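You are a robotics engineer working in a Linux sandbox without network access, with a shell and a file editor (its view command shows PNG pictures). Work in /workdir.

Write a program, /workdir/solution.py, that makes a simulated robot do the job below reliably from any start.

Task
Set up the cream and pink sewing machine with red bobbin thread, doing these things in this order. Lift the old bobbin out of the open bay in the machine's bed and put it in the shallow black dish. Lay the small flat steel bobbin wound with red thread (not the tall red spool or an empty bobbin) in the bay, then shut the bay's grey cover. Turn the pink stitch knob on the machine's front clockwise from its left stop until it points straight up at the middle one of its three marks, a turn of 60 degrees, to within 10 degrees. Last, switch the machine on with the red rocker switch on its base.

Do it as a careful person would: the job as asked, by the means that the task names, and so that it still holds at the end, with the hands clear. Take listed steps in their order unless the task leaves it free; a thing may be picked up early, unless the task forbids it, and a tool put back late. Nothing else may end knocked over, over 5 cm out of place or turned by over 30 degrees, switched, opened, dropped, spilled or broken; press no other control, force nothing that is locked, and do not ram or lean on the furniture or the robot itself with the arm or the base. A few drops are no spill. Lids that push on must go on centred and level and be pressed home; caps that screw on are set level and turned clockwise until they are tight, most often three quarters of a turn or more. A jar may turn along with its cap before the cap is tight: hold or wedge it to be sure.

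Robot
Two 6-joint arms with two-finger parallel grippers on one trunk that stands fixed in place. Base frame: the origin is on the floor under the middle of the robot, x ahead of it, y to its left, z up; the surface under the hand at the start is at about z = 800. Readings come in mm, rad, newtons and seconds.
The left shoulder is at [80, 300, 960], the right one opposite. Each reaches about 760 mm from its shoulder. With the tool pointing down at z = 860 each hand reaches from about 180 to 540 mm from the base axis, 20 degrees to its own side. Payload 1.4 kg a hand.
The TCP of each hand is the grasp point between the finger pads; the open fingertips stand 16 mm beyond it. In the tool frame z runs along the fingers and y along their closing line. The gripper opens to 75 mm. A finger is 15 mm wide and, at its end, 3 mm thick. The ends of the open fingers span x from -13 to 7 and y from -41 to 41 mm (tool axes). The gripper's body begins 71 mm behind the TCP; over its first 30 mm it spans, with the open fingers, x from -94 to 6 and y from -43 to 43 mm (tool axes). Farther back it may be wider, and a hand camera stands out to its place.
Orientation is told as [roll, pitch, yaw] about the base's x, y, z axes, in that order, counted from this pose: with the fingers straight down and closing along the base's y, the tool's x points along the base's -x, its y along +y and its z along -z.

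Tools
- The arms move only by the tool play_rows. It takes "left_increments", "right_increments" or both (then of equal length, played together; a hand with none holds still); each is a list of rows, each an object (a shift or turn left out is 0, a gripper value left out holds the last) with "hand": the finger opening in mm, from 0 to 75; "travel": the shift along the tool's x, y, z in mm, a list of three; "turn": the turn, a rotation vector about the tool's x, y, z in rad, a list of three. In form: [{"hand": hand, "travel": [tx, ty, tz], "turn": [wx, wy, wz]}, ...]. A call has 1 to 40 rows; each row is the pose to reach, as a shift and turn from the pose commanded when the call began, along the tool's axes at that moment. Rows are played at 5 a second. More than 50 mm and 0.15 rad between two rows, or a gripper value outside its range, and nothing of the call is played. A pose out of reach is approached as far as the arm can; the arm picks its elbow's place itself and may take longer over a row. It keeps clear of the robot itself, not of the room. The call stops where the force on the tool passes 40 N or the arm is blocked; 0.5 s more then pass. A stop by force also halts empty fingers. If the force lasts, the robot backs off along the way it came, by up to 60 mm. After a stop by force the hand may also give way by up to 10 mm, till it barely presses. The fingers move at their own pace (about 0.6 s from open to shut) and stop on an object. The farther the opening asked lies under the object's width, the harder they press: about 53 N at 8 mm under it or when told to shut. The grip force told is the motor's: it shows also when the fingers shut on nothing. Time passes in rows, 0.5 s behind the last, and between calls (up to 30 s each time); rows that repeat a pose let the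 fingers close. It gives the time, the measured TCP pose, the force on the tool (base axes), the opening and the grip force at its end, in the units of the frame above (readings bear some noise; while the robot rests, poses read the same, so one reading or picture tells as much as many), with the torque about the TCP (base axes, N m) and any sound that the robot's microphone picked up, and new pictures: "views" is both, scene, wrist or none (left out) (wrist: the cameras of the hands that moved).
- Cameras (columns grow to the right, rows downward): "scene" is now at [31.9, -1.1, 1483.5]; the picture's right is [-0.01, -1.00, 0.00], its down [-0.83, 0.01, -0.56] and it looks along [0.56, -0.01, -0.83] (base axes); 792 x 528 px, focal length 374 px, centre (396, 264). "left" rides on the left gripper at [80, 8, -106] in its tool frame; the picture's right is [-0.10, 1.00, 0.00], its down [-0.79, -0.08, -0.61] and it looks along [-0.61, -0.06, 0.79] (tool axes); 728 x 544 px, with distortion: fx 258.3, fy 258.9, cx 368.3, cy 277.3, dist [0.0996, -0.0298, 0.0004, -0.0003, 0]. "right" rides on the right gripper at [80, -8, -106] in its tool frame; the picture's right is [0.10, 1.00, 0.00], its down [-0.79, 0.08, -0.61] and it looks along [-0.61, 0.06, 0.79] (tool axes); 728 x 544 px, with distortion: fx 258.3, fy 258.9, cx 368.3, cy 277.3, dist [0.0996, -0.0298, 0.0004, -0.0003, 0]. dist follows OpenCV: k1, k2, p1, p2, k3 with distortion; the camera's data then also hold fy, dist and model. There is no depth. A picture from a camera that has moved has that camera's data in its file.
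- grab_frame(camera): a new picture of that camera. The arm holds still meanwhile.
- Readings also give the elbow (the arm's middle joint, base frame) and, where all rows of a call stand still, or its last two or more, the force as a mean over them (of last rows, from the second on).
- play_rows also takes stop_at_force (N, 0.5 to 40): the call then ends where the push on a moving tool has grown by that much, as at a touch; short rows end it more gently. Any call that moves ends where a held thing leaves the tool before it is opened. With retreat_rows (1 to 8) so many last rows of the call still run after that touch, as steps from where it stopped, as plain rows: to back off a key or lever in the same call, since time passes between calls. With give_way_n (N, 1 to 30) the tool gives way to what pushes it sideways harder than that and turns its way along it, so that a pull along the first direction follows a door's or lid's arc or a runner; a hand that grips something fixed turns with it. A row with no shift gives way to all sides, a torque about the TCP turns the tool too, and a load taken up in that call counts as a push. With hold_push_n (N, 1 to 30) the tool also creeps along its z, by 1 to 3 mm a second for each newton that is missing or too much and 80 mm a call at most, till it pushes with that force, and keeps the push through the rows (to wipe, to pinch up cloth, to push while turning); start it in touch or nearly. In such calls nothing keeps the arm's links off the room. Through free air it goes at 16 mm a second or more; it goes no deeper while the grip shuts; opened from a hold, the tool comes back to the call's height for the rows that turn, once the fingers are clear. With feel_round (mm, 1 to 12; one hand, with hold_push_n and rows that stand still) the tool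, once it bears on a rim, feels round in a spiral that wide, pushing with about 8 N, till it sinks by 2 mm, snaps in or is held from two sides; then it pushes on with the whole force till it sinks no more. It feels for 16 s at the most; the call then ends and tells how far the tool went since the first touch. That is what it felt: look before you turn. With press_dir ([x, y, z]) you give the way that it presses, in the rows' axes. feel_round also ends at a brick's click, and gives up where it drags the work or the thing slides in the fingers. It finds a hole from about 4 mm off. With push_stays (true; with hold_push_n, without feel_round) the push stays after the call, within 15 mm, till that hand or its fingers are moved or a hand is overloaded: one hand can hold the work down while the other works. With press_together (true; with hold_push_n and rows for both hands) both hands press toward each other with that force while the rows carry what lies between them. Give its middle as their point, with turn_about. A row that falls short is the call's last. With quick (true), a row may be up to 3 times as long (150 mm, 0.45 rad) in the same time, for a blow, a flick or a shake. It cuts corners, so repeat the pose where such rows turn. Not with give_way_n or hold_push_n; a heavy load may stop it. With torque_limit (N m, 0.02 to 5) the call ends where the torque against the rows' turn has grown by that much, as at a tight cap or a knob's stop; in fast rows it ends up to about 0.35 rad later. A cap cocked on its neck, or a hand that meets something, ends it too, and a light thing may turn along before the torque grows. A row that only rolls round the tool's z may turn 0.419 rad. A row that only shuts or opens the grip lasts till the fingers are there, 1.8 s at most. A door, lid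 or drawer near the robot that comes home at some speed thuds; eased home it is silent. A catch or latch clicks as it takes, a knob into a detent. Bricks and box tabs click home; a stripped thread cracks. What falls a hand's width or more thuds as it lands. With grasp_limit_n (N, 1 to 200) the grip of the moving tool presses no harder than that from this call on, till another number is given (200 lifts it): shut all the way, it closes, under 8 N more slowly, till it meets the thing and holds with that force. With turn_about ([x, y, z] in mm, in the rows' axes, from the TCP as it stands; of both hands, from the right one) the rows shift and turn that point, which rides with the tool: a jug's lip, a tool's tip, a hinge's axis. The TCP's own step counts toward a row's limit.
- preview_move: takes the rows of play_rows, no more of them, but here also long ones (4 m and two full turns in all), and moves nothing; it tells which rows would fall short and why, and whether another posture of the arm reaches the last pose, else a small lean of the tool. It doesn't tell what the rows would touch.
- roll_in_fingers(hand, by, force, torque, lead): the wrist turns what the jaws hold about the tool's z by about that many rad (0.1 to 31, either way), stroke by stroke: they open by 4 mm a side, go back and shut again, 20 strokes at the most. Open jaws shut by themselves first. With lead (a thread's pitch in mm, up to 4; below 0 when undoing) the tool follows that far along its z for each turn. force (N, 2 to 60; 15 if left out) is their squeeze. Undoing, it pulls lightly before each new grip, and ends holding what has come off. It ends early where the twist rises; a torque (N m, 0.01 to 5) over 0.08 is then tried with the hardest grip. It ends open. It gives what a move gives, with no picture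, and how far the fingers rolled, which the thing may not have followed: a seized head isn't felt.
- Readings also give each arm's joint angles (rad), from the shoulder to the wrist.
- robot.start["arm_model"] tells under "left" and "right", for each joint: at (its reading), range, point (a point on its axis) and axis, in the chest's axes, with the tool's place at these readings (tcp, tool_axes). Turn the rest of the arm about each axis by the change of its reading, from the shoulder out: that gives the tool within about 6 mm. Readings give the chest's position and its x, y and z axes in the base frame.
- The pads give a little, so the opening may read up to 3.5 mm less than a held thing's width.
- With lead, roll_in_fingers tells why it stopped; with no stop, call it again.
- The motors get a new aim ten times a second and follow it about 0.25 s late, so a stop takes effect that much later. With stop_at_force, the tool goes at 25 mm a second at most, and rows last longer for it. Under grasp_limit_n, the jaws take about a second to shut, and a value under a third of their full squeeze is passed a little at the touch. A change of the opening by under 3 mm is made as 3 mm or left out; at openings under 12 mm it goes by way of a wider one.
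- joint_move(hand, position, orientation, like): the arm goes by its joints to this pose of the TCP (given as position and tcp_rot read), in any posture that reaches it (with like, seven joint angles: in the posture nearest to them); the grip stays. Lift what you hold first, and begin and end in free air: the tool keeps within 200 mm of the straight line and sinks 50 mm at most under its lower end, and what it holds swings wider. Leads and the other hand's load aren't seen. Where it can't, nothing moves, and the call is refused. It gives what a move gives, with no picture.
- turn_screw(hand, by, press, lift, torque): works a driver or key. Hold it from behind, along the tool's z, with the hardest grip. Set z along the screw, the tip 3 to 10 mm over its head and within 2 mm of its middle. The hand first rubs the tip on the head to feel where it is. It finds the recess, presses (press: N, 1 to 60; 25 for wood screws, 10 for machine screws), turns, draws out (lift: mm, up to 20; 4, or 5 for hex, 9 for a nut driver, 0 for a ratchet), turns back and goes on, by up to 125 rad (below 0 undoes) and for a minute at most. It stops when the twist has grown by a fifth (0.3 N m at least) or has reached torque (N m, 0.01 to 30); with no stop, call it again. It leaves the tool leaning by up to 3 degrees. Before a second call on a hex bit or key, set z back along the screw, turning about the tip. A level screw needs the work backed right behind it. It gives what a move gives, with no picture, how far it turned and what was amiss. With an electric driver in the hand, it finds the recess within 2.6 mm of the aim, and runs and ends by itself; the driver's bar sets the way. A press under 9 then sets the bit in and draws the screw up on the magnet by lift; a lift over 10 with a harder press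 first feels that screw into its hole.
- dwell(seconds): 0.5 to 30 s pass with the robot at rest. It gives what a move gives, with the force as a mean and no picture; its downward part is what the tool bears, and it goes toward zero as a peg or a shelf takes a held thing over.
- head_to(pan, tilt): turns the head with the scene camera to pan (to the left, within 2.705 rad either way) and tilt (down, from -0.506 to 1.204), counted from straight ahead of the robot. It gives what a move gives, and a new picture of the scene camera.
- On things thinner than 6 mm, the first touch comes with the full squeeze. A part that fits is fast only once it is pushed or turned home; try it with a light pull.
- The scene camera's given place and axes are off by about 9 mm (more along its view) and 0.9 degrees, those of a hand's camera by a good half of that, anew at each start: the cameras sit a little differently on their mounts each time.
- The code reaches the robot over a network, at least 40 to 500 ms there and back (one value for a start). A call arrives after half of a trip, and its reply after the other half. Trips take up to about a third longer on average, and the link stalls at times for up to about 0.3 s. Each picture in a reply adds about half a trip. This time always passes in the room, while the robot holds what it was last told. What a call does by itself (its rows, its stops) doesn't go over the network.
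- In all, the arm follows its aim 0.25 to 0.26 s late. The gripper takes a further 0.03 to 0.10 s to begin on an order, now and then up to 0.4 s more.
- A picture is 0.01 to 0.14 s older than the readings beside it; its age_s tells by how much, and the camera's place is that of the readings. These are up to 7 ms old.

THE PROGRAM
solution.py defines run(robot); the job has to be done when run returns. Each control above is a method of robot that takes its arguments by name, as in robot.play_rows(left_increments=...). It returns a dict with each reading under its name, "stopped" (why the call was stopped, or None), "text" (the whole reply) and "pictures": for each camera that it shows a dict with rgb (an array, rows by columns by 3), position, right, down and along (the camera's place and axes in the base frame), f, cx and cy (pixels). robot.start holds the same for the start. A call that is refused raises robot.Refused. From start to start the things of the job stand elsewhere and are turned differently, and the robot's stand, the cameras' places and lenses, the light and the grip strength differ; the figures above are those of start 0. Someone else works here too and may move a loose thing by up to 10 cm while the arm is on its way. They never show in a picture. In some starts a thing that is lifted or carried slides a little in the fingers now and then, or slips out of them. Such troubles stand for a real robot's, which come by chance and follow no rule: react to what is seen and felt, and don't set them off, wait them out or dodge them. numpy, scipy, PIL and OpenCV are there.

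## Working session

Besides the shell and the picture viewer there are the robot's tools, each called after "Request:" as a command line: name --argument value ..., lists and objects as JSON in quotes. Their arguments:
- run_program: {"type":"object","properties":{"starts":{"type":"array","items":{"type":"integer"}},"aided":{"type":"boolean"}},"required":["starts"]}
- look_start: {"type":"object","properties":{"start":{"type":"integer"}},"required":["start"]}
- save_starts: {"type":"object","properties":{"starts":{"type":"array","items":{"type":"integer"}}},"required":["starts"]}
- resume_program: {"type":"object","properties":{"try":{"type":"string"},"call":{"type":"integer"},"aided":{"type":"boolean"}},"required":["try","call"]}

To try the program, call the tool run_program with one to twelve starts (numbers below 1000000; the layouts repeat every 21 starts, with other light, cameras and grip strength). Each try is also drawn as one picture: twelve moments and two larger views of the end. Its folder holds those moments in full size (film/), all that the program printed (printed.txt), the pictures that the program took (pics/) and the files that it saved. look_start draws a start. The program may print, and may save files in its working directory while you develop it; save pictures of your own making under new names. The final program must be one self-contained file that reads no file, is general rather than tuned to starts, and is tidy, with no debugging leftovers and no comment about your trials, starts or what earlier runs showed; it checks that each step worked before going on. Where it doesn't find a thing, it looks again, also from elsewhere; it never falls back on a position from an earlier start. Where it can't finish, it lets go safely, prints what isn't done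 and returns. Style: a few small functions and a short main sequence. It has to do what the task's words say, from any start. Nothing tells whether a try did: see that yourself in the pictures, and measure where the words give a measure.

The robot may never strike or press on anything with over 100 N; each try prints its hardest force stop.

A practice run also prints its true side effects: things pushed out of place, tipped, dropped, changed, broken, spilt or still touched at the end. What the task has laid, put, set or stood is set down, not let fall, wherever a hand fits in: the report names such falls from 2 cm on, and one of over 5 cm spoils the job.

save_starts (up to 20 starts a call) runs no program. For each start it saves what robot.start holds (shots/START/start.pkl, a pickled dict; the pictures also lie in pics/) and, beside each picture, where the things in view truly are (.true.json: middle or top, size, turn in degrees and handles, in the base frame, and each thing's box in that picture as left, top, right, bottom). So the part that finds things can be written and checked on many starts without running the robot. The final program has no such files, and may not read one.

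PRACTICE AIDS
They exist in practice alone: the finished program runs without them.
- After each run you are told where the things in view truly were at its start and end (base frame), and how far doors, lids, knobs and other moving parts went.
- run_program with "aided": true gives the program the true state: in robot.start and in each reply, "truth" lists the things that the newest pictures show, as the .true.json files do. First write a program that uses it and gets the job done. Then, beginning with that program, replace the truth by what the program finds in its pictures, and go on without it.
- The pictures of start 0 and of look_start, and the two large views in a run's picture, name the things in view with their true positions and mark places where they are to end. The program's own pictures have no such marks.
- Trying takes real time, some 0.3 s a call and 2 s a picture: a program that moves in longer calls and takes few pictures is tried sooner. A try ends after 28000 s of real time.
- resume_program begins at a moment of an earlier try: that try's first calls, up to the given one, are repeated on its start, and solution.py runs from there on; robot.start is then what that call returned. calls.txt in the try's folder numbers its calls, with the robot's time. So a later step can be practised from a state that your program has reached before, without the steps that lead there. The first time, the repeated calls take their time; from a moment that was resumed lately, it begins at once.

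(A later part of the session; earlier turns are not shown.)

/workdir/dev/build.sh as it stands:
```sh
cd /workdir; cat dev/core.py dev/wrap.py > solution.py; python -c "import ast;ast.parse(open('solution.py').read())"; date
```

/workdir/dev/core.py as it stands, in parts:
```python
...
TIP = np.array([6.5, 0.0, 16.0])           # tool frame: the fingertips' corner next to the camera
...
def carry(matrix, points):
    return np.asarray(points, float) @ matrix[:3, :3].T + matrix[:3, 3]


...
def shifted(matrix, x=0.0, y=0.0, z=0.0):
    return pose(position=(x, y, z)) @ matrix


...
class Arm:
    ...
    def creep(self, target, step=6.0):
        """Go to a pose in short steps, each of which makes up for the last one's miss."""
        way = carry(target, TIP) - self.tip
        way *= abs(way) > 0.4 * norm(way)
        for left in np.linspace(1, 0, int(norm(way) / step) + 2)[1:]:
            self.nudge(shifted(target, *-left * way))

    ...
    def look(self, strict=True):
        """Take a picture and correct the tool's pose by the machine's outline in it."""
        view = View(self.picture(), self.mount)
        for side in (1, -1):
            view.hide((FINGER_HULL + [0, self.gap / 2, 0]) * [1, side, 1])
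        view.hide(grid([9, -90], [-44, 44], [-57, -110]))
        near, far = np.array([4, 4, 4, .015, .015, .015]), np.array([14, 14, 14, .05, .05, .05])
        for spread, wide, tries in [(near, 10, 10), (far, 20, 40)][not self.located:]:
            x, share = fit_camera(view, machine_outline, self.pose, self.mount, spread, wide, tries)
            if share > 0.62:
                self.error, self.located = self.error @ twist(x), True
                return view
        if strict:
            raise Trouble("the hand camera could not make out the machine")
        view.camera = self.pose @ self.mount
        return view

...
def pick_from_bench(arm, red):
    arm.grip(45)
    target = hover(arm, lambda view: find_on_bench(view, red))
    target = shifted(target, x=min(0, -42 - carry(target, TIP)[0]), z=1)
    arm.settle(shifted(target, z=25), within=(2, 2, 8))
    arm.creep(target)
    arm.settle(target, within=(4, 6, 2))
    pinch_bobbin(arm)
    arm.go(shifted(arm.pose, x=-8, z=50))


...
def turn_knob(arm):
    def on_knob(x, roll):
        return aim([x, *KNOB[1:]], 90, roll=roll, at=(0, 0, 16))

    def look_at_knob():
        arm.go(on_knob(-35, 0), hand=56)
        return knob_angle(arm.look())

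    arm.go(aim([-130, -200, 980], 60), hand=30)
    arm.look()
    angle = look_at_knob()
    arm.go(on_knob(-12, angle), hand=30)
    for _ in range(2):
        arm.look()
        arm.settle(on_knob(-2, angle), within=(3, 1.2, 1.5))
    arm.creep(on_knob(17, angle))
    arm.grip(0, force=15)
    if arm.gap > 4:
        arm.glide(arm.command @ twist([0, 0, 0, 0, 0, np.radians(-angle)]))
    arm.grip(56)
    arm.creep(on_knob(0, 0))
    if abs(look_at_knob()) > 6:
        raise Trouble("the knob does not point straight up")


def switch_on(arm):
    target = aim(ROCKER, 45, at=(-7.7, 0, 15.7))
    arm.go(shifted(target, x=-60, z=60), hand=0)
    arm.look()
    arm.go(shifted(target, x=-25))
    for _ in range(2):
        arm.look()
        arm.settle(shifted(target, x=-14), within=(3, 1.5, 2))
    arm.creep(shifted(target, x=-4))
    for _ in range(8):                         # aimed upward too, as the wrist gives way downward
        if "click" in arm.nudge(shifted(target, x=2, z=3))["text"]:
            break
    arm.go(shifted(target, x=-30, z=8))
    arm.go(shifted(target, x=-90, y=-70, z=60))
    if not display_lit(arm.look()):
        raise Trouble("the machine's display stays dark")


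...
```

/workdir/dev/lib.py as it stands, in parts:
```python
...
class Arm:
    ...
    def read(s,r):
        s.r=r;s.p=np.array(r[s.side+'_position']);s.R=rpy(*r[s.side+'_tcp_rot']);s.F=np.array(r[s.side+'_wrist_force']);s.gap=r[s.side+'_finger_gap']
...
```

View /workdir/dev/a.png

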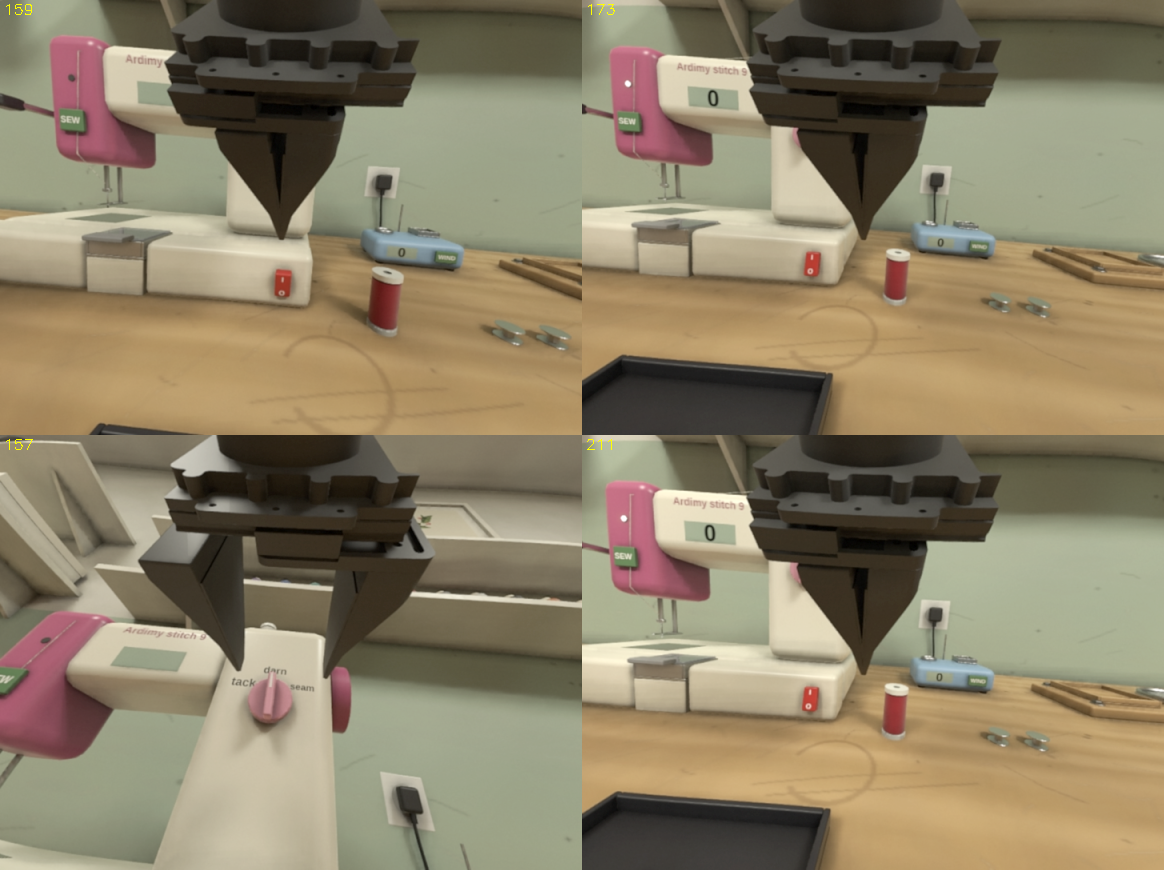

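View /workdir/dev/b.png

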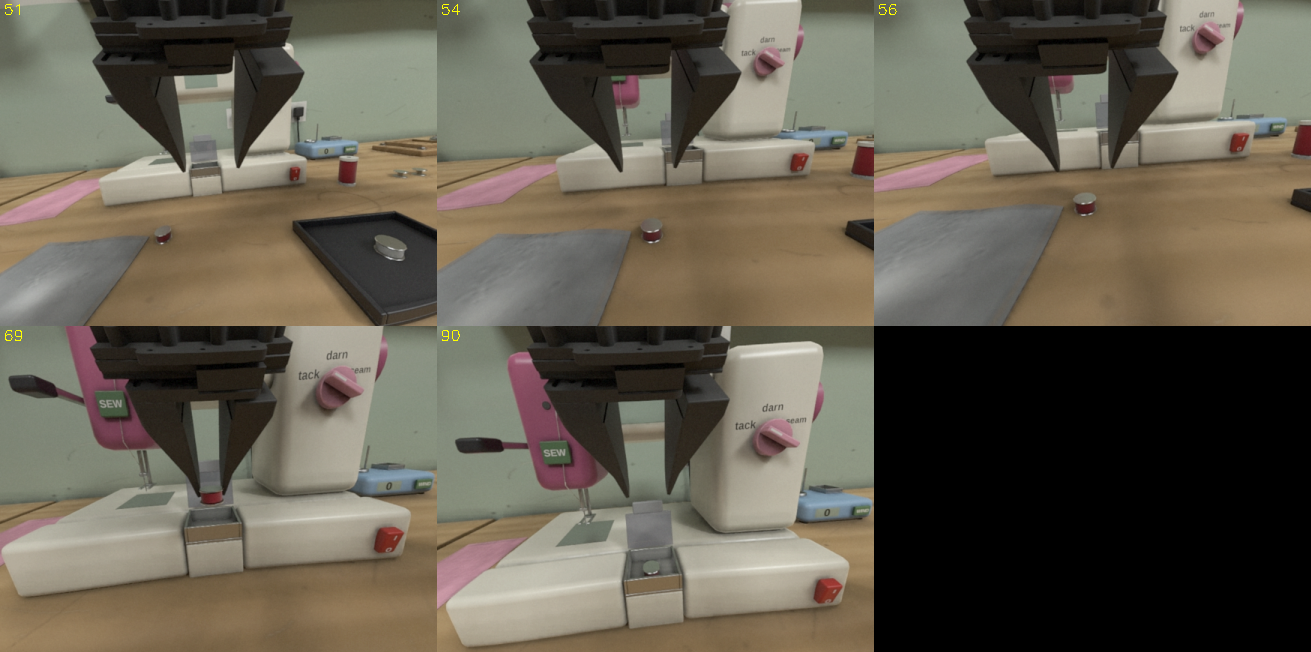

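```bash
cd /workdir/dev; cp core.py core_v4.py; python - <<'E'
s=open('core.py').read()
def rep(a,b):
    global s
    assert s.count(a)==1,(a,s.count(a)); s=s.replace(a,b)
rep("    arm.creep(on_knob(0, 0))\n","    arm.creep(shifted(arm.pose, x=-18))\n")
rep("shifted(target, x=-90, y=-70, z=60)","shifted(target, x=-90, y=-95, z=70)")
rep("carry(target, TIP)[0]), z=1)","carry(target, TIP)[0]), z=2.5)")
rep("(far, 20, 40)","(far, 20, 80)")
open('core.py','w').write(s)
E
sh build.sh
```

```text
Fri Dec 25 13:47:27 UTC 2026
```

Request:
run_program --starts '[41,42,32,35,38,40,34,50]' --aided true

```text
start 41: the program ran to its end; ended at 262 s after 195 calls; force stops 0; side effects: none; picture: runs/013_start41/film.png
truly, at the start (base frame, mm): fitted bobbin middle [640.0, 40.0, 849.0], turned 90.0 degrees; coin dish top [440.0, -130.0, 804.0], turned 90.0 degrees; red bobbin middle [487.0, 1.0, 806.0], turned 62.0 degrees; bobbin bay top [640.0, 40.0, 843.0], turned -90.0 degrees; bobbin cover middle [669.0, 40.0, 896.0], turned to 100.0 degrees (shut 0.0, open 100.0); stitch dial middle [663.0, -110.0, 990.0], turned to 0.0 degrees (shut 0.0, open 120.0); sewing machine power switch middle [612.0, -140.0, 829.0], turned to -12.0 degrees (shut -12.0, open 12.0); denim pocket middle [461.0, 382.0, 801.0], its own corners [[535.0, 324.0, 801.0], [518.0, 451.0, 801.0], [390.0, 439.0, 801.0], [408.0, 312.0, 801.0]], 100% lying open; worn knee panel middle [452.0, 203.0, 801.0], its own corners [[511.0, 121.0, 801.0], [531.0, 258.0, 801.0], [396.0, 282.0, 801.0], [376.0, 146.0, 801.0]], 100% lying open; coin dish middle [440.0, -130.0, 807.0], turned 90.0 degrees; pin cushion middle [441.0, -501.0, 819.0]; red thread spool middle [605.0, -240.0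, 827.0], turned -90.0 degrees; empty bobbin middle [615.0, -360.0, 806.0], turned -90.0 degrees; sewing bench upper left drawer middle [515.0, -405.0, 689.0], slid to 0.0 (shut 0.0, open 328.0); sewing bench upper far left drawer middle [515.0, 185.0, 689.0], slid to 0.0 (shut 0.0, open 328.0); presser foot lever middle [672.0, 192.0, 1000.0], turned to 0.2 degrees (shut 0.0, open 50.0)
truly, at the end (base frame, mm): fitted bobbin middle [444.0, -135.0, 810.0], turned 90.0 degrees; coin dish top [440.0, -130.0, 804.0], turned 90.0 degrees; bobbin bay top [640.0, 40.0, 843.0], turned -90.0 degrees; bobbin cover middle [628.0, 40.0, 863.0], turned to -0.0 degrees (shut 0.0, open 100.0); stitch dial middle [663.0, -110.0, 990.0], turned to 59.5 degrees (shut 0.0, open 120.0); sewing machine power switch middle [612.0, -140.0, 831.0], turned to 12.0 degrees (shut -12.0, open 12.0); worn knee panel middle [452.0, 203.0, 801.0], its own corners [[511.0, 121.0, 801.0], [531.0, 258.0, 801.0], [396.0, 282.0, 801.0], [376.0, 146.0, 801.0]], 100% lying open; denim pocket middle [461.0, 382.0, 801.0], its own corners [[535.0, 324.0, 801.0], [518.0, 451.0, 801.0], [390.0, 439.0, 801.0], [408.0, 312.0, 801.0]], 100% lying open; red thread spool middle [605.0, -240.0, 827.0], turned -90.0 degrees; coin dish middle [440.0, -130.0, 807.0], turned 90.0 degrees; empty bobbin middle [615.0, -360.0, 806.0], turned -90.0 degrees; presser foot lever middle [672.0, 192.0, 999.0], turned to 0.7 degrees (shut 0.0, open 50.0); pin cushion middle [441.0, -501.0, 819.0]; empty bobbin middle [615.0, -400.0, 806.0], turned -90.0 degrees; sewing machine sew key middle [677.0, 142.0, 990.0], slid to -0.0 (shut 0.0, open 3.0); sewing bench upper far left drawer middle [515.0, 185.0, 689.0], slid to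 0.0 (shut 0.0, open 328.0)
truly, parts that move: bobbin cover turns from 0 (shut) to 100 (open) degrees: 100 at the start, 0 to 100 on the way, -0 at the end; stitch dial turns from 0 (shut) to 120 (open) degrees: 0 at the start, 0 to 59.5 on the way, 59.5 at the end; sewing machine power switch turns from -12 (shut) to 12 (open) degrees: -12 at the start, -12 to 12 on the way, 12 at the end; sewing bench upper left drawer slides from 0 (shut) to 328 (open) mm: 0 at the start, 0 to 0 on the way, 0 at the end; sewing bench upper far left drawer slides from 0 (shut) to 328 (open) mm: 0 at the start, 0 to 0 on the way, 0 at the end; presser foot lever turns from 0 (shut) to 50 (open) degrees: 0.2 at the start, 0.2 to 0.7 on the way, 0.7 at the end; sewing machine sew key slides from 0 (shut) to 3 (open) mm: -0 at the start, -0 to -0 on the way, -0 at the end; sewing machine needle bar slides from 0 (shut) to 12 (open) mm: -0 at the start, -0 to -0 on the way, -0 at the end

start 42: the program ran to its end; ended at 297 s after 197 calls; force stops 0; side effects: none; picture: runs/013_start42/film.png
truly, at the start (base frame, mm): fitted bobbin middle [640.0, 40.0, 849.0], turned 90.0 degrees; coin dish top [440.0, -130.0, 804.0], turned 90.0 degrees; red bobbin middle [567.0, 83.0, 806.0], turned 25.0 degrees; bobbin bay top [640.0, 40.0, 843.0], turned -90.0 degrees; bobbin cover middle [669.0, 40.0, 896.0], turned to 100.0 degrees (shut 0.0, open 100.0); stitch dial middle [663.0, -110.0, 990.0], turned to 0.0 degrees (shut 0.0, open 120.0); sewing machine power switch middle [612.0, -140.0, 829.0], turned to -12.0 degrees (shut -12.0, open 12.0); denim pocket middle [461.0, 382.0, 801.0], its own corners [[535.0, 324.0, 801.0], [518.0, 451.0, 801.0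], [390.0, 439.0, 801.0], [408.0, 312.0, 801.0]], 100% lying open; worn knee panel middle [452.0, 203.0, 801.0], its own corners [[511.0, 121.0, 801.0], [531.0, 258.0, 801.0], [396.0, 282.0, 801.0], [376.0, 146.0, 801.0]], 100% lying open; coin dish middle [440.0, -130.0, 807.0], turned 90.0 degrees; pin cushion middle [441.0, -501.0, 819.0]; red thread spool middle [605.0, -240.0, 827.0], turned -90.0 degrees; empty bobbin middle [615.0, -360.0, 806.0], turned -90.0 degrees; sewing bench upper left drawer middle [515.0, -405.0, 689.0], slid to 0.0 (shut 0.0, open 328.0); sewing bench upper far left drawer middle [515.0, 185.0, 689.0], slid to 0.0 (shut 0.0, open 328.0); presser foot lever middle [672.0, 192.0, 1000.0], turned to 0.2 degrees (shut 0.0, open 50.0)
truly, at the end (base frame, mm): fitted bobbin middle [442.0, -135.0, 810.0], turned 69.0 degrees; coin dish top [440.0, -130.0, 804.0], turned 90.0 degrees; bobbin bay top [640.0, 40.0, 843.0], turned -90.0 degrees; bobbin cover middle [628.0, 40.0, 863.0], turned to -0.0 degrees (shut 0.0, open 100.0); stitch dial middle [663.0, -110.0, 990.0], turned to 59.2 degrees (shut 0.0, open 120.0); sewing machine power switch middle [612.0, -140.0, 831.0], turned to 12.0 degrees (shut -12.0, open 12.0); worn knee panel middle [452.0, 203.0, 801.0], its own corners [[511.0, 121.0, 801.0], [531.0, 258.0, 801.0], [396.0, 282.0, 801.0], [376.0, 146.0, 801.0]], 100% lying open; denim pocket middle [461.0, 382.0, 801.0], its own corners [[535.0, 324.0, 801.0], [518.0, 451.0, 801.0], [390.0, 439.0, 801.0], [408.0, 312.0, 801.0]], 100% lying open; red thread spool middle [605.0, -240.0, 827.0], turned -90.0 degrees; coin dish middle [440.0, -130.0, 807.0], turned 90.0 degrees; empty bobbin middle [615.0, -360.0, 806.0], turned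 -90.0 degrees; presser foot lever middle [672.0, 192.0, 999.0], turned to 0.8 degrees (shut 0.0, open 50.0); pin cushion middle [441.0, -501.0, 819.0]; empty bobbin middle [615.0, -400.0, 806.0], turned -90.0 degrees; sewing machine sew key middle [677.0, 142.0, 990.0], slid to -0.0 (shut 0.0, open 3.0); sewing bench upper left drawer middle [515.0, -405.0, 689.0], slid to 0.0 (shut 0.0, open 328.0)
truly, parts that move: bobbin cover turns from 0 (shut) to 100 (open) degrees: 100 at the start, -0 to 100 on the way, -0 at the end; stitch dial turns from 0 (shut) to 120 (open) degrees: 0 at the start, 0 to 59.2 on the way, 59.2 at the end; sewing machine power switch turns from -12 (shut) to 12 (open) degrees: -12 at the start, -12 to 12 on the way, 12 at the end; sewing bench upper left drawer slides from 0 (shut) to 328 (open) mm: 0 at the start, 0 to 0 on the way, 0 at the end; sewing bench upper far left drawer slides from 0 (shut) to 328 (open) mm: 0 at the start, 0 to 0 on the way, 0 at the end; presser foot lever turns from 0 (shut) to 50 (open) degrees: 0.2 at the start, 0.2 to 0.8 on the way, 0.8 at the end; sewing machine sew key slides from 0 (shut) to 3 (open) mm: -0 at the start, -0 to -0 on the way, -0 at the end; sewing machine needle bar slides from 0 (shut) to 12 (open) mm: -0 at the start, -0 to -0 on the way, -0 at the end

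start 32: the program ran to its end; ended at 293 s after 174 calls; force stops 0; side effects: none; picture: runs/013_start32/film.png
truly, at the start (base frame, mm): fitted bobbin middle [540.0, -10.0, 849.0], turned 90.0 degrees; coin dish top [340.0, -180.0, 804.0], turned 90.0 degrees; red bobbin middle [336.0, -11.0, 806.0], turned 117.0 degrees; bobbin bay top [540.0, -10.0, 843.0], turned -90.0 degrees; bobbin cover middle [569.0, -10.0, 896.0], turned to 100.0 degrees (shut 0.0, open 100.0); stitch dial middle [563.0, -160.0, 990.0], turned to 0.0 degrees (shut 0.0, open 120.0); sewing machine power switch middle [512.0, -190.0, 829.0], turned to -12.0 degrees (shut -12.0, open 12.0); denim pocket middle [361.0, 332.0, 801.0], its own corners [[435.0, 274.0, 801.0], [418.0, 401.0, 801.0], [290.0, 389.0, 801.0], [308.0, 262.0, 801.0]], 100% lying open; red thread spool middle [505.0, -290.0, 827.0], turned -90.0 degrees; coin dish middle [340.0, -180.0, 807.0], turned 90.0 degrees; worn knee panel middle [352.0, 153.0, 801.0], its own corners [[411.0, 71.0, 801.0], [431.0, 208.0, 801.0], [296.0, 232.0, 801.0], [276.0, 96.0, 801.0]], 100% lying open; empty bobbin middle [515.0, -450.0, 806.0], turned -90.0 degrees; skirt hem panel middle [621.0, 331.0, 800.0], its own corners [[744.0, 275.0, 801.0], [738.0, 394.0, 801.0], [502.0, 383.0, 801.0], [507.0, 264.0, 801.0]], 100% lying open; sewing bench upper left drawer middle [415.0, -455.0, 689.0], slid to 0.0 (shut 0.0, open 328.0); sewing bench upper far left drawer middle [415.0, 135.0, 689.0], slid to 0.0 (shut 0.0, open 328.0); presser foot lever middle [572.0, 142.0, 1000.0], turned to 0.2 degrees (shut 0.0, open 50.0)
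truly, at the end (base frame, mm): fitted bobbin middle [341.0, -178.0, 810.0], turned 69.0 degrees; coin dish top [340.0, -180.0, 804.0], turned 90.0 degrees; bobbin bay top [540.0, -10.0, 843.0], turned -90.0 degrees; bobbin cover middle [528.0, -10.0, 863.0], turned to -0.0 degrees (shut 0.0, open 100.0); stitch dial middle [563.0, -160.0, 990.0], turned to 60.1 degrees (shut 0.0, open 120.0); sewing machine power switch middle [512.0, -190.0, 831.0], turned to 12.0 degrees (shut -12.0, open 12.0); denim pocket middle [361.0, 332.0, 801.0], its own corners [[435.0, 274.0, 801.0], [418.0, 401.0, 801.0], [290.0, 389.0, 801.0], [308.0, 262.0, 801.0]], 100% lying open; worn knee panel middle [352.0, 153.0, 801.0], its own corners [[411.0, 71.0, 801.0], [431.0, 208.0, 801.0], [296.0, 232.0, 801.0], [276.0, 96.0, 801.0]], 100% lying open; coin dish middle [340.0, -180.0, 807.0], turned 90.0 degrees; red thread spool middle [505.0, -290.0, 827.0], turned -90.0 degrees; empty bobbin middle [515.0, -410.0, 806.0], turned -90.0 degrees; presser foot lever middle [572.0, 142.0, 999.0], turned to 0.8 degrees (shut 0.0, open 50.0); pin cushion middle [341.0, -551.0, 819.0]; empty bobbin middle [515.0, -450.0, 806.0], turned -90.0 degrees; sewing machine sew key middle [577.0, 92.0, 990.0], slid to -0.0 (shut 0.0, open 3.0); sewing bench upper left drawer middle [415.0, -455.0, 689.0], slid to 0.0 (shut 0.0, open 328.0)
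truly, parts that move: bobbin cover turns from 0 (shut) to 100 (open) degrees: 100 at the start, -0 to 100 on the way, -0 at the end; stitch dial turns from 0 (shut) to 120 (open) degrees: 0 at the start, 0 to 60.1 on the way, 60.1 at the end; sewing machine power switch turns from -12 (shut) to 12 (open) degrees: -12 at the start, -12 to 12 on the way, 12 at the end; sewing bench upper left drawer slides from 0 (shut) to 328 (open) mm: 0 at the start, 0 to 0 on the way, 0 at the end; sewing bench upper far left drawer slides from 0 (shut) to 328 (open) mm: 0 at the start, 0 to 0 on the way, 0 at the end; presser foot lever turns from 0 (shut) to 50 (open) degrees: 0.2 at the start, 0.2 to 0.8 on the way, 0.8 at the end; sewing machine sew key slides from 0 (shut) to 3 (open) mm: -0 at the start, -0 to -0 on the way, -0 at the end; sewing machine needle bar slides from 0 (shut) to 12 (open) mm: -0 at the start, -0 to -0 on the way, -0 at the end

start 35: the program ran to its end; ended at 231 s after 177 calls; force stops 0; side effects: none; picture: runs/013_start35/film.png
truly, at the start (base frame, mm): fitted bobbin middle [540.0, -10.0, 849.0], turned 90.0 degrees; coin dish top [340.0, -180.0, 804.0], turned 90.0 degrees; red bobbin middle [315.0, 56.0, 806.0], turned -91.0 degrees; bobbin bay top [540.0, -10.0, 843.0], turned -90.0 degrees; bobbin cover middle [569.0, -10.0, 896.0], turned to 100.0 degrees (shut 0.0, open 100.0); stitch dial middle [563.0, -160.0, 990.0], turned to 0.0 degrees (shut 0.0, open 120.0); sewing machine power switch middle [512.0, -190.0, 829.0], turned to -12.0 degrees (shut -12.0, open 12.0); denim pocket middle [361.0, 332.0, 801.0], its own corners [[435.0, 274.0, 801.0], [418.0, 401.0, 801.0], [290.0, 389.0, 801.0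], [308.0, 262.0, 801.0]], 100% lying open; red thread spool middle [505.0, -290.0, 827.0], turned -90.0 degrees; coin dish middle [340.0, -180.0, 807.0], turned 90.0 degrees; worn knee panel middle [352.0, 153.0, 801.0], its own corners [[411.0, 71.0, 801.0], [431.0, 208.0, 801.0], [296.0, 232.0, 801.0], [276.0, 96.0, 801.0]], 100% lying open; empty bobbin middle [515.0, -450.0, 806.0], turned -90.0 degrees; skirt hem panel middle [621.0, 331.0, 800.0], its own corners [[744.0, 275.0, 801.0], [738.0, 394.0, 801.0], [502.0, 383.0, 801.0], [507.0, 264.0, 801.0]], 100% lying open; sewing bench upper left drawer middle [415.0, -455.0, 689.0], slid to 0.0 (shut 0.0, open 328.0); sewing bench upper far left drawer middle [415.0, 135.0, 689.0], slid to 0.0 (shut 0.0, open 328.0); presser foot lever middle [572.0, 142.0, 1000.0], turned to 0.2 degrees (shut 0.0, open 50.0)
truly, at the end (base frame, mm): fitted bobbin middle [342.0, -184.0, 810.0], turned 69.0 degrees; coin dish top [340.0, -180.0, 804.0], turned 90.0 degrees; bobbin bay top [540.0, -10.0, 843.0], turned -90.0 degrees; bobbin cover middle [528.0, -10.0, 863.0], turned to -0.0 degrees (shut 0.0, open 100.0); stitch dial middle [563.0, -160.0, 990.0], turned to 59.7 degrees (shut 0.0, open 120.0); sewing machine power switch middle [512.0, -190.0, 831.0], turned to 12.0 degrees (shut -12.0, open 12.0); worn knee panel middle [352.0, 153.0, 801.0], its own corners [[411.0, 71.0, 801.0], [431.0, 208.0, 801.0], [296.0, 232.0, 801.0], [276.0, 96.0, 801.0]], 100% lying open; denim pocket middle [361.0, 332.0, 801.0], its own corners [[435.0, 274.0, 801.0], [418.0, 401.0, 801.0], [290.0, 389.0, 801.0], [308.0, 262.0, 801.0]], 100% lying open; red thread spool middle [505.0, -290.0, 827.0], turned -90.0 degrees; coin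 dish middle [340.0, -180.0, 807.0], turned 90.0 degrees; empty bobbin middle [515.0, -410.0, 806.0], turned -90.0 degrees; presser foot lever middle [572.0, 142.0, 999.0], turned to 0.7 degrees (shut 0.0, open 50.0); pin cushion middle [341.0, -551.0, 819.0]; empty bobbin middle [515.0, -450.0, 806.0], turned -90.0 degrees; sewing machine sew key middle [577.0, 92.0, 990.0], slid to -0.0 (shut 0.0, open 3.0); sewing bench upper left drawer middle [415.0, -455.0, 689.0], slid to 0.0 (shut 0.0, open 328.0)
truly, parts that move: bobbin cover turns from 0 (shut) to 100 (open) degrees: 100 at the start, -0 to 100 on the way, -0 at the end; stitch dial turns from 0 (shut) to 120 (open) degrees: 0 at the start, 0 to 59.7 on the way, 59.7 at the end; sewing machine power switch turns from -12 (shut) to 12 (open) degrees: -12 at the start, -12 to 12 on the way, 12 at the end; sewing bench upper left drawer slides from 0 (shut) to 328 (open) mm: 0 at the start, 0 to 0 on the way, 0 at the end; sewing bench upper far left drawer slides from 0 (shut) to 328 (open) mm: 0 at the start, 0 to 0 on the way, 0 at the end; presser foot lever turns from 0 (shut) to 50 (open) degrees: 0.2 at the start, 0.2 to 0.7 on the way, 0.7 at the end; sewing machine sew key slides from 0 (shut) to 3 (open) mm: -0 at the start, -0 to -0 on the way, -0 at the end; sewing machine needle bar slides from 0 (shut) to 12 (open) mm: -0 at the start, -0 to -0 on the way, -0 at the end

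start 38: the program ran to its end; ended at 243 s after 178 calls; force stops 0; side effects: none; picture: runs/013_start38/film.png
truly, at the start (base frame, mm): fitted bobbin middle [540.0, 40.0, 849.0], turned 90.0 degrees; coin dish top [340.0, -130.0, 804.0], turned 90.0 degrees; red bobbin middle [269.0, 30.0, 806.0], turned 106.0 degrees; bobbin bay top [540.0, 40.0, 843.0], turned -90.0 degrees; bobbin cover middle [569.0, 40.0, 896.0], turned to 100.0 degrees (shut 0.0, open 100.0); stitch dial middle [563.0, -110.0, 990.0], turned to 0.0 degrees (shut 0.0, open 120.0); sewing machine power switch middle [512.0, -140.0, 829.0], turned to -12.0 degrees (shut -12.0, open 12.0); denim pocket middle [361.0, 382.0, 801.0], its own corners [[435.0, 324.0, 801.0], [418.0, 451.0, 801.0], [290.0, 439.0, 801.0], [308.0, 312.0, 801.0]], 100% lying open; red thread spool middle [505.0, -240.0, 827.0], turned -90.0 degrees; worn knee panel middle [352.0, 203.0, 801.0], its own corners [[411.0, 121.0, 801.0], [431.0, 258.0, 801.0], [296.0, 282.0, 801.0], [276.0, 146.0, 801.0]], 100% lying open; empty bobbin middle [515.0, -360.0, 806.0], turned -90.0 degrees; coin dish middle [340.0, -130.0, 807.0], turned 90.0 degrees; pin cushion middle [341.0, -501.0, 819.0]; sewing bench upper left drawer middle [415.0, -405.0, 689.0], slid to 0.0 (shut 0.0, open 328.0); sewing bench upper far left drawer middle [415.0, 185.0, 689.0], slid to 0.0 (shut 0.0, open 328.0); presser foot lever middle [572.0, 192.0, 1000.0], turned to 0.2 degrees (shut 0.0, open 50.0)
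truly, at the end (base frame, mm): fitted bobbin middle [340.0, -131.0, 810.0], turned 90.0 degrees; coin dish top [340.0, -130.0, 804.0], turned 90.0 degrees; bobbin bay top [540.0, 40.0, 843.0], turned -90.0 degrees; bobbin cover middle [528.0, 40.0, 863.0], turned to -0.0 degrees (shut 0.0, open 100.0); stitch dial middle [563.0, -110.0, 990.0], turned to 60.5 degrees (shut 0.0, open 120.0); sewing machine power switch middle [512.0, -140.0, 831.0], turned to 12.0 degrees (shut -12.0, open 12.0); worn knee panel middle [352.0, 203.0, 801.0], its own corners [[411.0, 121.0, 801.0], [431.0, 258.0, 801.0], [296.0, 282.0, 801.0], [276.0, 146.0, 801.0]], 100% lying open; denim pocket middle [361.0, 382.0, 801.0], its own corners [[435.0, 324.0, 801.0], [418.0, 451.0, 801.0], [290.0, 439.0, 801.0], [308.0, 312.0, 801.0]], 100% lying open; red thread spool middle [505.0, -240.0, 827.0], turned -90.0 degrees; coin dish middle [340.0, -130.0, 807.0], turned 90.0 degrees; empty bobbin middle [515.0, -360.0, 806.0], turned -90.0 degrees; presser foot lever middle [572.0, 192.0, 999.0], turned to 0.7 degrees (shut 0.0, open 50.0); pin cushion middle [341.0, -501.0, 819.0]; empty bobbin middle [515.0, -400.0, 806.0], turned -90.0 degrees; sewing machine sew key middle [577.0, 142.0, 990.0], slid to -0.0 (shut 0.0, open 3.0); sewing bench upper far left drawer middle [415.0, 185.0, 689.0], slid to 0.0 (shut 0.0, open 328.0)
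truly, parts that move: bobbin cover turns from 0 (shut) to 100 (open) degrees: 100 at the start, -0 to 100 on the way, -0 at the end; stitch dial turns from 0 (shut) to 120 (open) degrees: 0 at the start, 0 to 60.5 on the way, 60.5 at the end; sewing machine power switch turns from -12 (shut) to 12 (open) degrees: -12 at the start, -12 to 12 on the way, 12 at the end; sewing bench upper left drawer slides from 0 (shut) to 328 (open) mm: 0 at the start, 0 to 0 on the way, 0 at the end; sewing bench upper far left drawer slides from 0 (shut) to 328 (open) mm: 0 at the start, 0 to 0 on the way, 0 at the end; presser foot lever turns from 0 (shut) to 50 (open) degrees: 0.2 at the start, 0.2 to 0.7 on the way, 0.7 at the end; sewing machine sew key slides from 0 (shut) to 3 (open) mm: -0 at the start, -0 to -0 on the way, -0 at the end; sewing machine needle bar slides from 0 (shut) to 12 (open) mm: -0 at the start, -0 to -0 on the way, -0 at the end

start 40: the program ran to its end; ended at 304 s after 216 calls; force stops 0; side effects: none; picture: runs/013_start40/film.png
truly, at the start (base frame, mm): fitted bobbin middle [590.0, 90.0, 849.0], turned 90.0 degrees; coin dish top [390.0, -80.0, 804.0], turned 90.0 degrees; red bobbin middle [325.0, 59.0, 806.0], turned 113.0 degrees; bobbin bay top [590.0, 90.0, 843.0], turned -90.0 degrees; bobbin cover middle [619.0, 90.0, 896.0], turned to 100.0 degrees (shut 0.0, open 100.0); stitch dial middle [613.0, -60.0, 990.0], turned to 0.0 degrees (shut 0.0, open 120.0); sewing machine power switch middle [562.0, -90.0, 829.0], turned to -12.0 degrees (shut -12.0, open 12.0); worn knee panel middle [402.0, 253.0, 801.0], its own corners [[461.0, 171.0, 801.0], [481.0, 308.0, 801.0], [346.0, 332.0, 801.0], [326.0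, 196.0, 801.0]], 100% lying open; denim pocket middle [411.0, 432.0, 801.0], its own corners [[485.0, 374.0, 801.0], [468.0, 501.0, 801.0], [340.0, 489.0, 801.0], [358.0, 362.0, 801.0]], 100% lying open; pin cushion middle [391.0, -451.0, 819.0]; empty bobbin middle [565.0, -310.0, 806.0], turned -90.0 degrees; empty bobbin middle [565.0, -350.0, 806.0], turned -90.0 degrees; red thread spool middle [555.0, -190.0, 827.0], turned -90.0 degrees; sewing bench upper left drawer middle [465.0, -355.0, 689.0], slid to 0.0 (shut 0.0, open 328.0); sewing bench upper far left drawer middle [465.0, 235.0, 689.0], slid to 0.0 (shut 0.0, open 328.0); coin dish middle [390.0, -80.0, 807.0], turned 90.0 degrees
truly, at the end (base frame, mm): fitted bobbin middle [390.0, -80.0, 810.0], turned 90.0 degrees; coin dish top [390.0, -80.0, 804.0], turned 90.0 degrees; bobbin bay top [591.0, 90.0, 843.0], turned -90.0 degrees; bobbin cover middle [579.0, 90.0, 863.0], turned to -0.0 degrees (shut 0.0, open 100.0); stitch dial middle [614.0, -60.0, 990.0], turned to 58.0 degrees (shut 0.0, open 120.0); sewing machine power switch middle [564.0, -90.0, 831.0], turned to 11.9 degrees (shut -12.0, open 12.0); denim pocket middle [411.0, 432.0, 801.0], its own corners [[485.0, 374.0, 801.0], [468.0, 501.0, 801.0], [340.0, 489.0, 801.0], [358.0, 362.0, 801.0]], 100% lying open; worn knee panel middle [402.0, 253.0, 801.0], its own corners [[461.0, 171.0, 801.0], [481.0, 308.0, 801.0], [346.0, 332.0, 801.0], [326.0, 196.0, 801.0]], 100% lying open; red thread spool middle [555.0, -190.0, 827.0], turned -90.0 degrees; coin dish middle [390.0, -80.0, 807.0], turned 90.0 degrees; empty bobbin middle [565.0, -310.0, 806.0], turned -90.0 degrees; pin cushion middle [391.0, -451.0, 819.0]; presser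 foot lever middle [623.0, 242.0, 999.0], turned to 0.9 degrees (shut 0.0, open 50.0); empty bobbin middle [565.0, -350.0, 806.0], turned -90.0 degrees; sewing machine sew key middle [628.0, 192.0, 990.0], slid to -0.0 (shut 0.0, open 3.0); sewing bench upper far left drawer middle [465.0, 235.0, 689.0], slid to 0.0 (shut 0.0, open 328.0)
truly, parts that move: bobbin cover turns from 0 (shut) to 100 (open) degrees: 100 at the start, -0 to 100 on the way, -0 at the end; stitch dial turns from 0 (shut) to 120 (open) degrees: 0 at the start, 0 to 58.6 on the way, 58 at the end; sewing machine power switch turns from -12 (shut) to 12 (open) degrees: -12 at the start, -12 to 12 on the way, 11.9 at the end; sewing bench upper left drawer slides from 0 (shut) to 328 (open) mm: 0 at the start, 0 to 0 on the way, 0 at the end; sewing bench upper far left drawer slides from 0 (shut) to 328 (open) mm: 0 at the start, 0 to 0 on the way, 0 at the end; presser foot lever turns from 0 (shut) to 50 (open) degrees: 0.2 at the start, 0.2 to 0.9 on the way, 0.9 at the end; sewing machine sew key slides from 0 (shut) to 3 (open) mm: -0 at the start, -0 to -0 on the way, -0 at the end; sewing machine needle bar slides from 0 (shut) to 12 (open) mm: -0 at the start, -0 to -0 on the way, -0 at the end
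Trying again: the knob does not point straight up

start 34: the program ran to its end; ended at 279 s after 170 calls; force stops 0; side effects: none; picture: runs/013_start34/film.png
truly, at the start (base frame, mm): fitted bobbin middle [590.0, 40.0, 849.0], turned 90.0 degrees; coin dish top [390.0, -130.0, 804.0], turned 90.0 degrees; red bobbin middle [509.0, -37.0, 806.0], turned 25.0 degrees; bobbin bay top [590.0, 40.0, 843.0], turned -90.0 degrees; bobbin cover middle [619.0, 40.0, 896.0], turned to 100.0 degrees (shut 0.0, open 100.0); stitch dial middle [613.0, -110.0, 990.0], turned to 0.0 degrees (shut 0.0, open 120.0); sewing machine power switch middle [562.0, -140.0, 829.0], turned to -12.0 degrees (shut -12.0, open 12.0); denim pocket middle [411.0, 382.0, 801.0], its own corners [[485.0, 324.0, 801.0], [468.0, 451.0, 801.0], [340.0, 439.0, 801.0], [358.0, 312.0, 801.0]], 100% lying open; worn knee panel middle [402.0, 203.0, 801.0], its own corners [[461.0, 121.0, 801.0], [481.0, 258.0, 801.0], [346.0, 282.0, 801.0], [326.0, 146.0, 801.0]], 100% lying open; red thread spool middle [555.0, -240.0, 827.0], turned -90.0 degrees; coin dish middle [390.0, -130.0, 807.0], turned 90.0 degrees; empty bobbin middle [565.0, -360.0, 806.0], turned -90.0 degrees; pin cushion middle [391.0, -501.0, 819.0]; sewing bench upper left drawer middle [465.0, -405.0, 689.0], slid to 0.0 (shut 0.0, open 328.0); sewing bench upper far left drawer middle [465.0, 185.0, 689.0], slid to 0.0 (shut 0.0, open 328.0); presser foot lever middle [622.0, 192.0, 1000.0], turned to 0.2 degrees (shut 0.0, open 50.0)
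truly, at the end (base frame, mm): fitted bobbin middle [389.0, -131.0, 810.0], turned 90.0 degrees; coin dish top [390.0, -130.0, 804.0], turned 90.0 degrees; bobbin bay top [590.0, 40.0, 843.0], turned -90.0 degrees; bobbin cover middle [578.0, 40.0, 863.0], turned to -0.0 degrees (shut 0.0, open 100.0); stitch dial middle [613.0, -110.0, 990.0], turned to 58.5 degrees (shut 0.0, open 120.0); sewing machine power switch middle [562.0, -140.0, 831.0], turned to 12.0 degrees (shut -12.0, open 12.0); worn knee panel middle [402.0, 203.0, 801.0], its own corners [[461.0, 121.0, 801.0], [481.0, 258.0, 801.0], [346.0, 282.0, 801.0], [326.0, 146.0, 801.0]], 100% lying open; denim pocket middle [411.0, 382.0, 801.0], its own corners [[485.0, 324.0, 801.0], [468.0, 451.0, 801.0], [340.0, 439.0, 801.0], [358.0, 312.0, 801.0]], 100% lying open; red thread spool middle [555.0, -240.0, 827.0], turned -90.0 degrees; coin dish middle [390.0, -130.0, 807.0], turned 90.0 degrees; empty bobbin middle [565.0, -360.0, 806.0], turned -90.0 degrees; presser foot lever middle [622.0, 192.0, 999.0], turned to 0.7 degrees (shut 0.0, open 50.0); pin cushion middle [391.0, -501.0, 819.0]; empty bobbin middle [565.0, -400.0, 806.0], turned -90.0 degrees; sewing machine sew key middle [627.0, 142.0, 990.0], slid to -0.0 (shut 0.0, open 3.0); sewing bench upper far left drawer middle [465.0, 185.0, 689.0], slid to 0.0 (shut 0.0, open 328.0)
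truly, parts that move: bobbin cover turns from 0 (shut) to 100 (open) degrees: 100 at the start, -0 to 100 on the way, -0 at the end; stitch dial turns from 0 (shut) to 120 (open) degrees: 0 at the start, 0 to 58.6 on the way, 58.5 at the end; sewing machine power switch turns from -12 (shut) to 12 (open) degrees: -12 at the start, -12 to 12 on the way, 12 at the end; sewing bench upper left drawer slides from 0 (shut) to 328 (open) mm: 0 at the start, 0 to 0 on the way, 0 at the end; sewing bench upper far left drawer slides from 0 (shut) to 328 (open) mm: 0 at the start, 0 to 0 on the way, 0 at the end; presser foot lever turns from 0 (shut) to 50 (open) degrees: 0.2 at the start, 0.2 to 0.7 on the way, 0.7 at the end; sewing machine sew key slides from 0 (shut) to 3 (open) mm: -0 at the start, -0 to -0 on the way, -0 at the end; sewing machine needle bar slides from 0 (shut) to 12 (open) mm: -0 at the start, -0 to -0 on the way, -0 at the end

start 50: the program ran to its end; ended at 299 s after 179 calls; force stops 0; side effects: none; picture: runs/013_start50/film.png
truly, at the start (base frame, mm): fitted bobbin middle [590.0, 190.0, 849.0], turned 90.0 degrees; coin dish top [390.0, 20.0, 804.0], turned 90.0 degrees; red bobbin middle [361.0, 221.0, 806.0], turned 114.0 degrees; bobbin bay top [590.0, 190.0, 843.0], turned -90.0 degrees; bobbin cover middle [619.0, 190.0, 896.0], turned to 100.0 degrees (shut 0.0, open 100.0); stitch dial middle [613.0, 40.0, 990.0], turned to 0.0 degrees (shut 0.0, open 120.0); sewing machine power switch middle [562.0, 10.0, 829.0], turned to -12.0 degrees (shut -12.0, open 12.0); pin cushion middle [391.0, -351.0, 819.0]; worn knee panel middle [402.0, 353.0, 801.0], its own corners [[461.0, 271.0, 801.0], [481.0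, 408.0, 801.0], [346.0, 432.0, 801.0], [326.0, 296.0, 801.0]], 100% lying open; stock ribbon reel middle [495.0, -450.0, 812.0], turned -90.0 degrees; empty bobbin middle [565.0, -250.0, 806.0], turned -90.0 degrees; empty bobbin middle [565.0, -210.0, 806.0], turned -90.0 degrees; sewing bench upper left drawer middle [465.0, -255.0, 689.0], slid to 0.0 (shut 0.0, open 328.0); sewing bench upper far left drawer middle [465.0, 335.0, 689.0], slid to 0.0 (shut 0.0, open 328.0); denim pocket middle [411.0, 532.0, 801.0], its own corners [[485.0, 474.0, 801.0], [468.0, 601.0, 801.0], [340.0, 589.0, 801.0], [358.0, 462.0, 801.0]], 100% lying open; sewing machine sew key middle [627.0, 292.0, 990.0], slid to -0.0 (shut 0.0, open 3.0)
truly, at the end (base frame, mm): fitted bobbin middle [389.0, 19.0, 810.0], turned 88.0 degrees; coin dish top [390.0, 20.0, 804.0], turned 90.0 degrees; bobbin bay top [590.0, 190.0, 843.0], turned -90.0 degrees; bobbin cover middle [578.0, 190.0, 863.0], turned to -0.0 degrees (shut 0.0, open 100.0); stitch dial middle [613.0, 40.0, 990.0], turned to 58.5 degrees (shut 0.0, open 120.0); sewing machine power switch middle [562.0, 10.0, 831.0], turned to 12.0 degrees (shut -12.0, open 12.0); denim pocket middle [411.0, 532.0, 801.0], its own corners [[485.0, 474.0, 801.0], [468.0, 601.0, 801.0], [340.0, 589.0, 801.0], [358.0, 462.0, 801.0]], 100% lying open; worn knee panel middle [402.0, 353.0, 801.0], its own corners [[461.0, 271.0, 801.0], [481.0, 408.0, 801.0], [346.0, 432.0, 801.0], [326.0, 296.0, 801.0]], 100% lying open; red thread spool middle [555.0, -90.0, 827.0], turned -90.0 degrees; coin dish middle [390.0, 20.0, 807.0], turned 90.0 degrees; empty bobbin middle [565.0, -210.0, 806.0], turned -90.0 degrees; presser foot lever middle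 [622.0, 342.0, 999.0], turned to 0.7 degrees (shut 0.0, open 50.0); pin cushion middle [391.0, -351.0, 819.0]; empty bobbin middle [565.0, -250.0, 806.0], turned -90.0 degrees; sewing machine sew key middle [627.0, 292.0, 990.0], slid to -0.0 (shut 0.0, open 3.0); sewing bench upper far left drawer middle [465.0, 335.0, 689.0], slid to 0.0 (shut 0.0, open 328.0)
truly, parts that move: bobbin cover turns from 0 (shut) to 100 (open) degrees: 100 at the start, -0 to 100 on the way, -0 at the end; stitch dial turns from 0 (shut) to 120 (open) degrees: 0 at the start, 0 to 58.5 on the way, 58.5 at the end; sewing machine power switch turns from -12 (shut) to 12 (open) degrees: -12 at the start, -12 to 12 on the way, 12 at the end; sewing bench upper left drawer slides from 0 (shut) to 328 (open) mm: 0 at the start, 0 to 0 on the way, 0 at the end; sewing bench upper far left drawer slides from 0 (shut) to 328 (open) mm: 0 at the start, 0 to 0 on the way, 0 at the end; sewing machine sew key slides from 0 (shut) to 3 (open) mm: -0 at the start, -0 to -0 on the way, -0 at the end; presser foot lever turns from 0 (shut) to 50 (open) degrees: 0.2 at the start, 0.2 to 0.7 on the way, 0.7 at the end; sewing machine needle bar slides from 0 (shut) to 12 (open) mm: -0 at the start, -0 to -0 on the way, -0 at the end
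```

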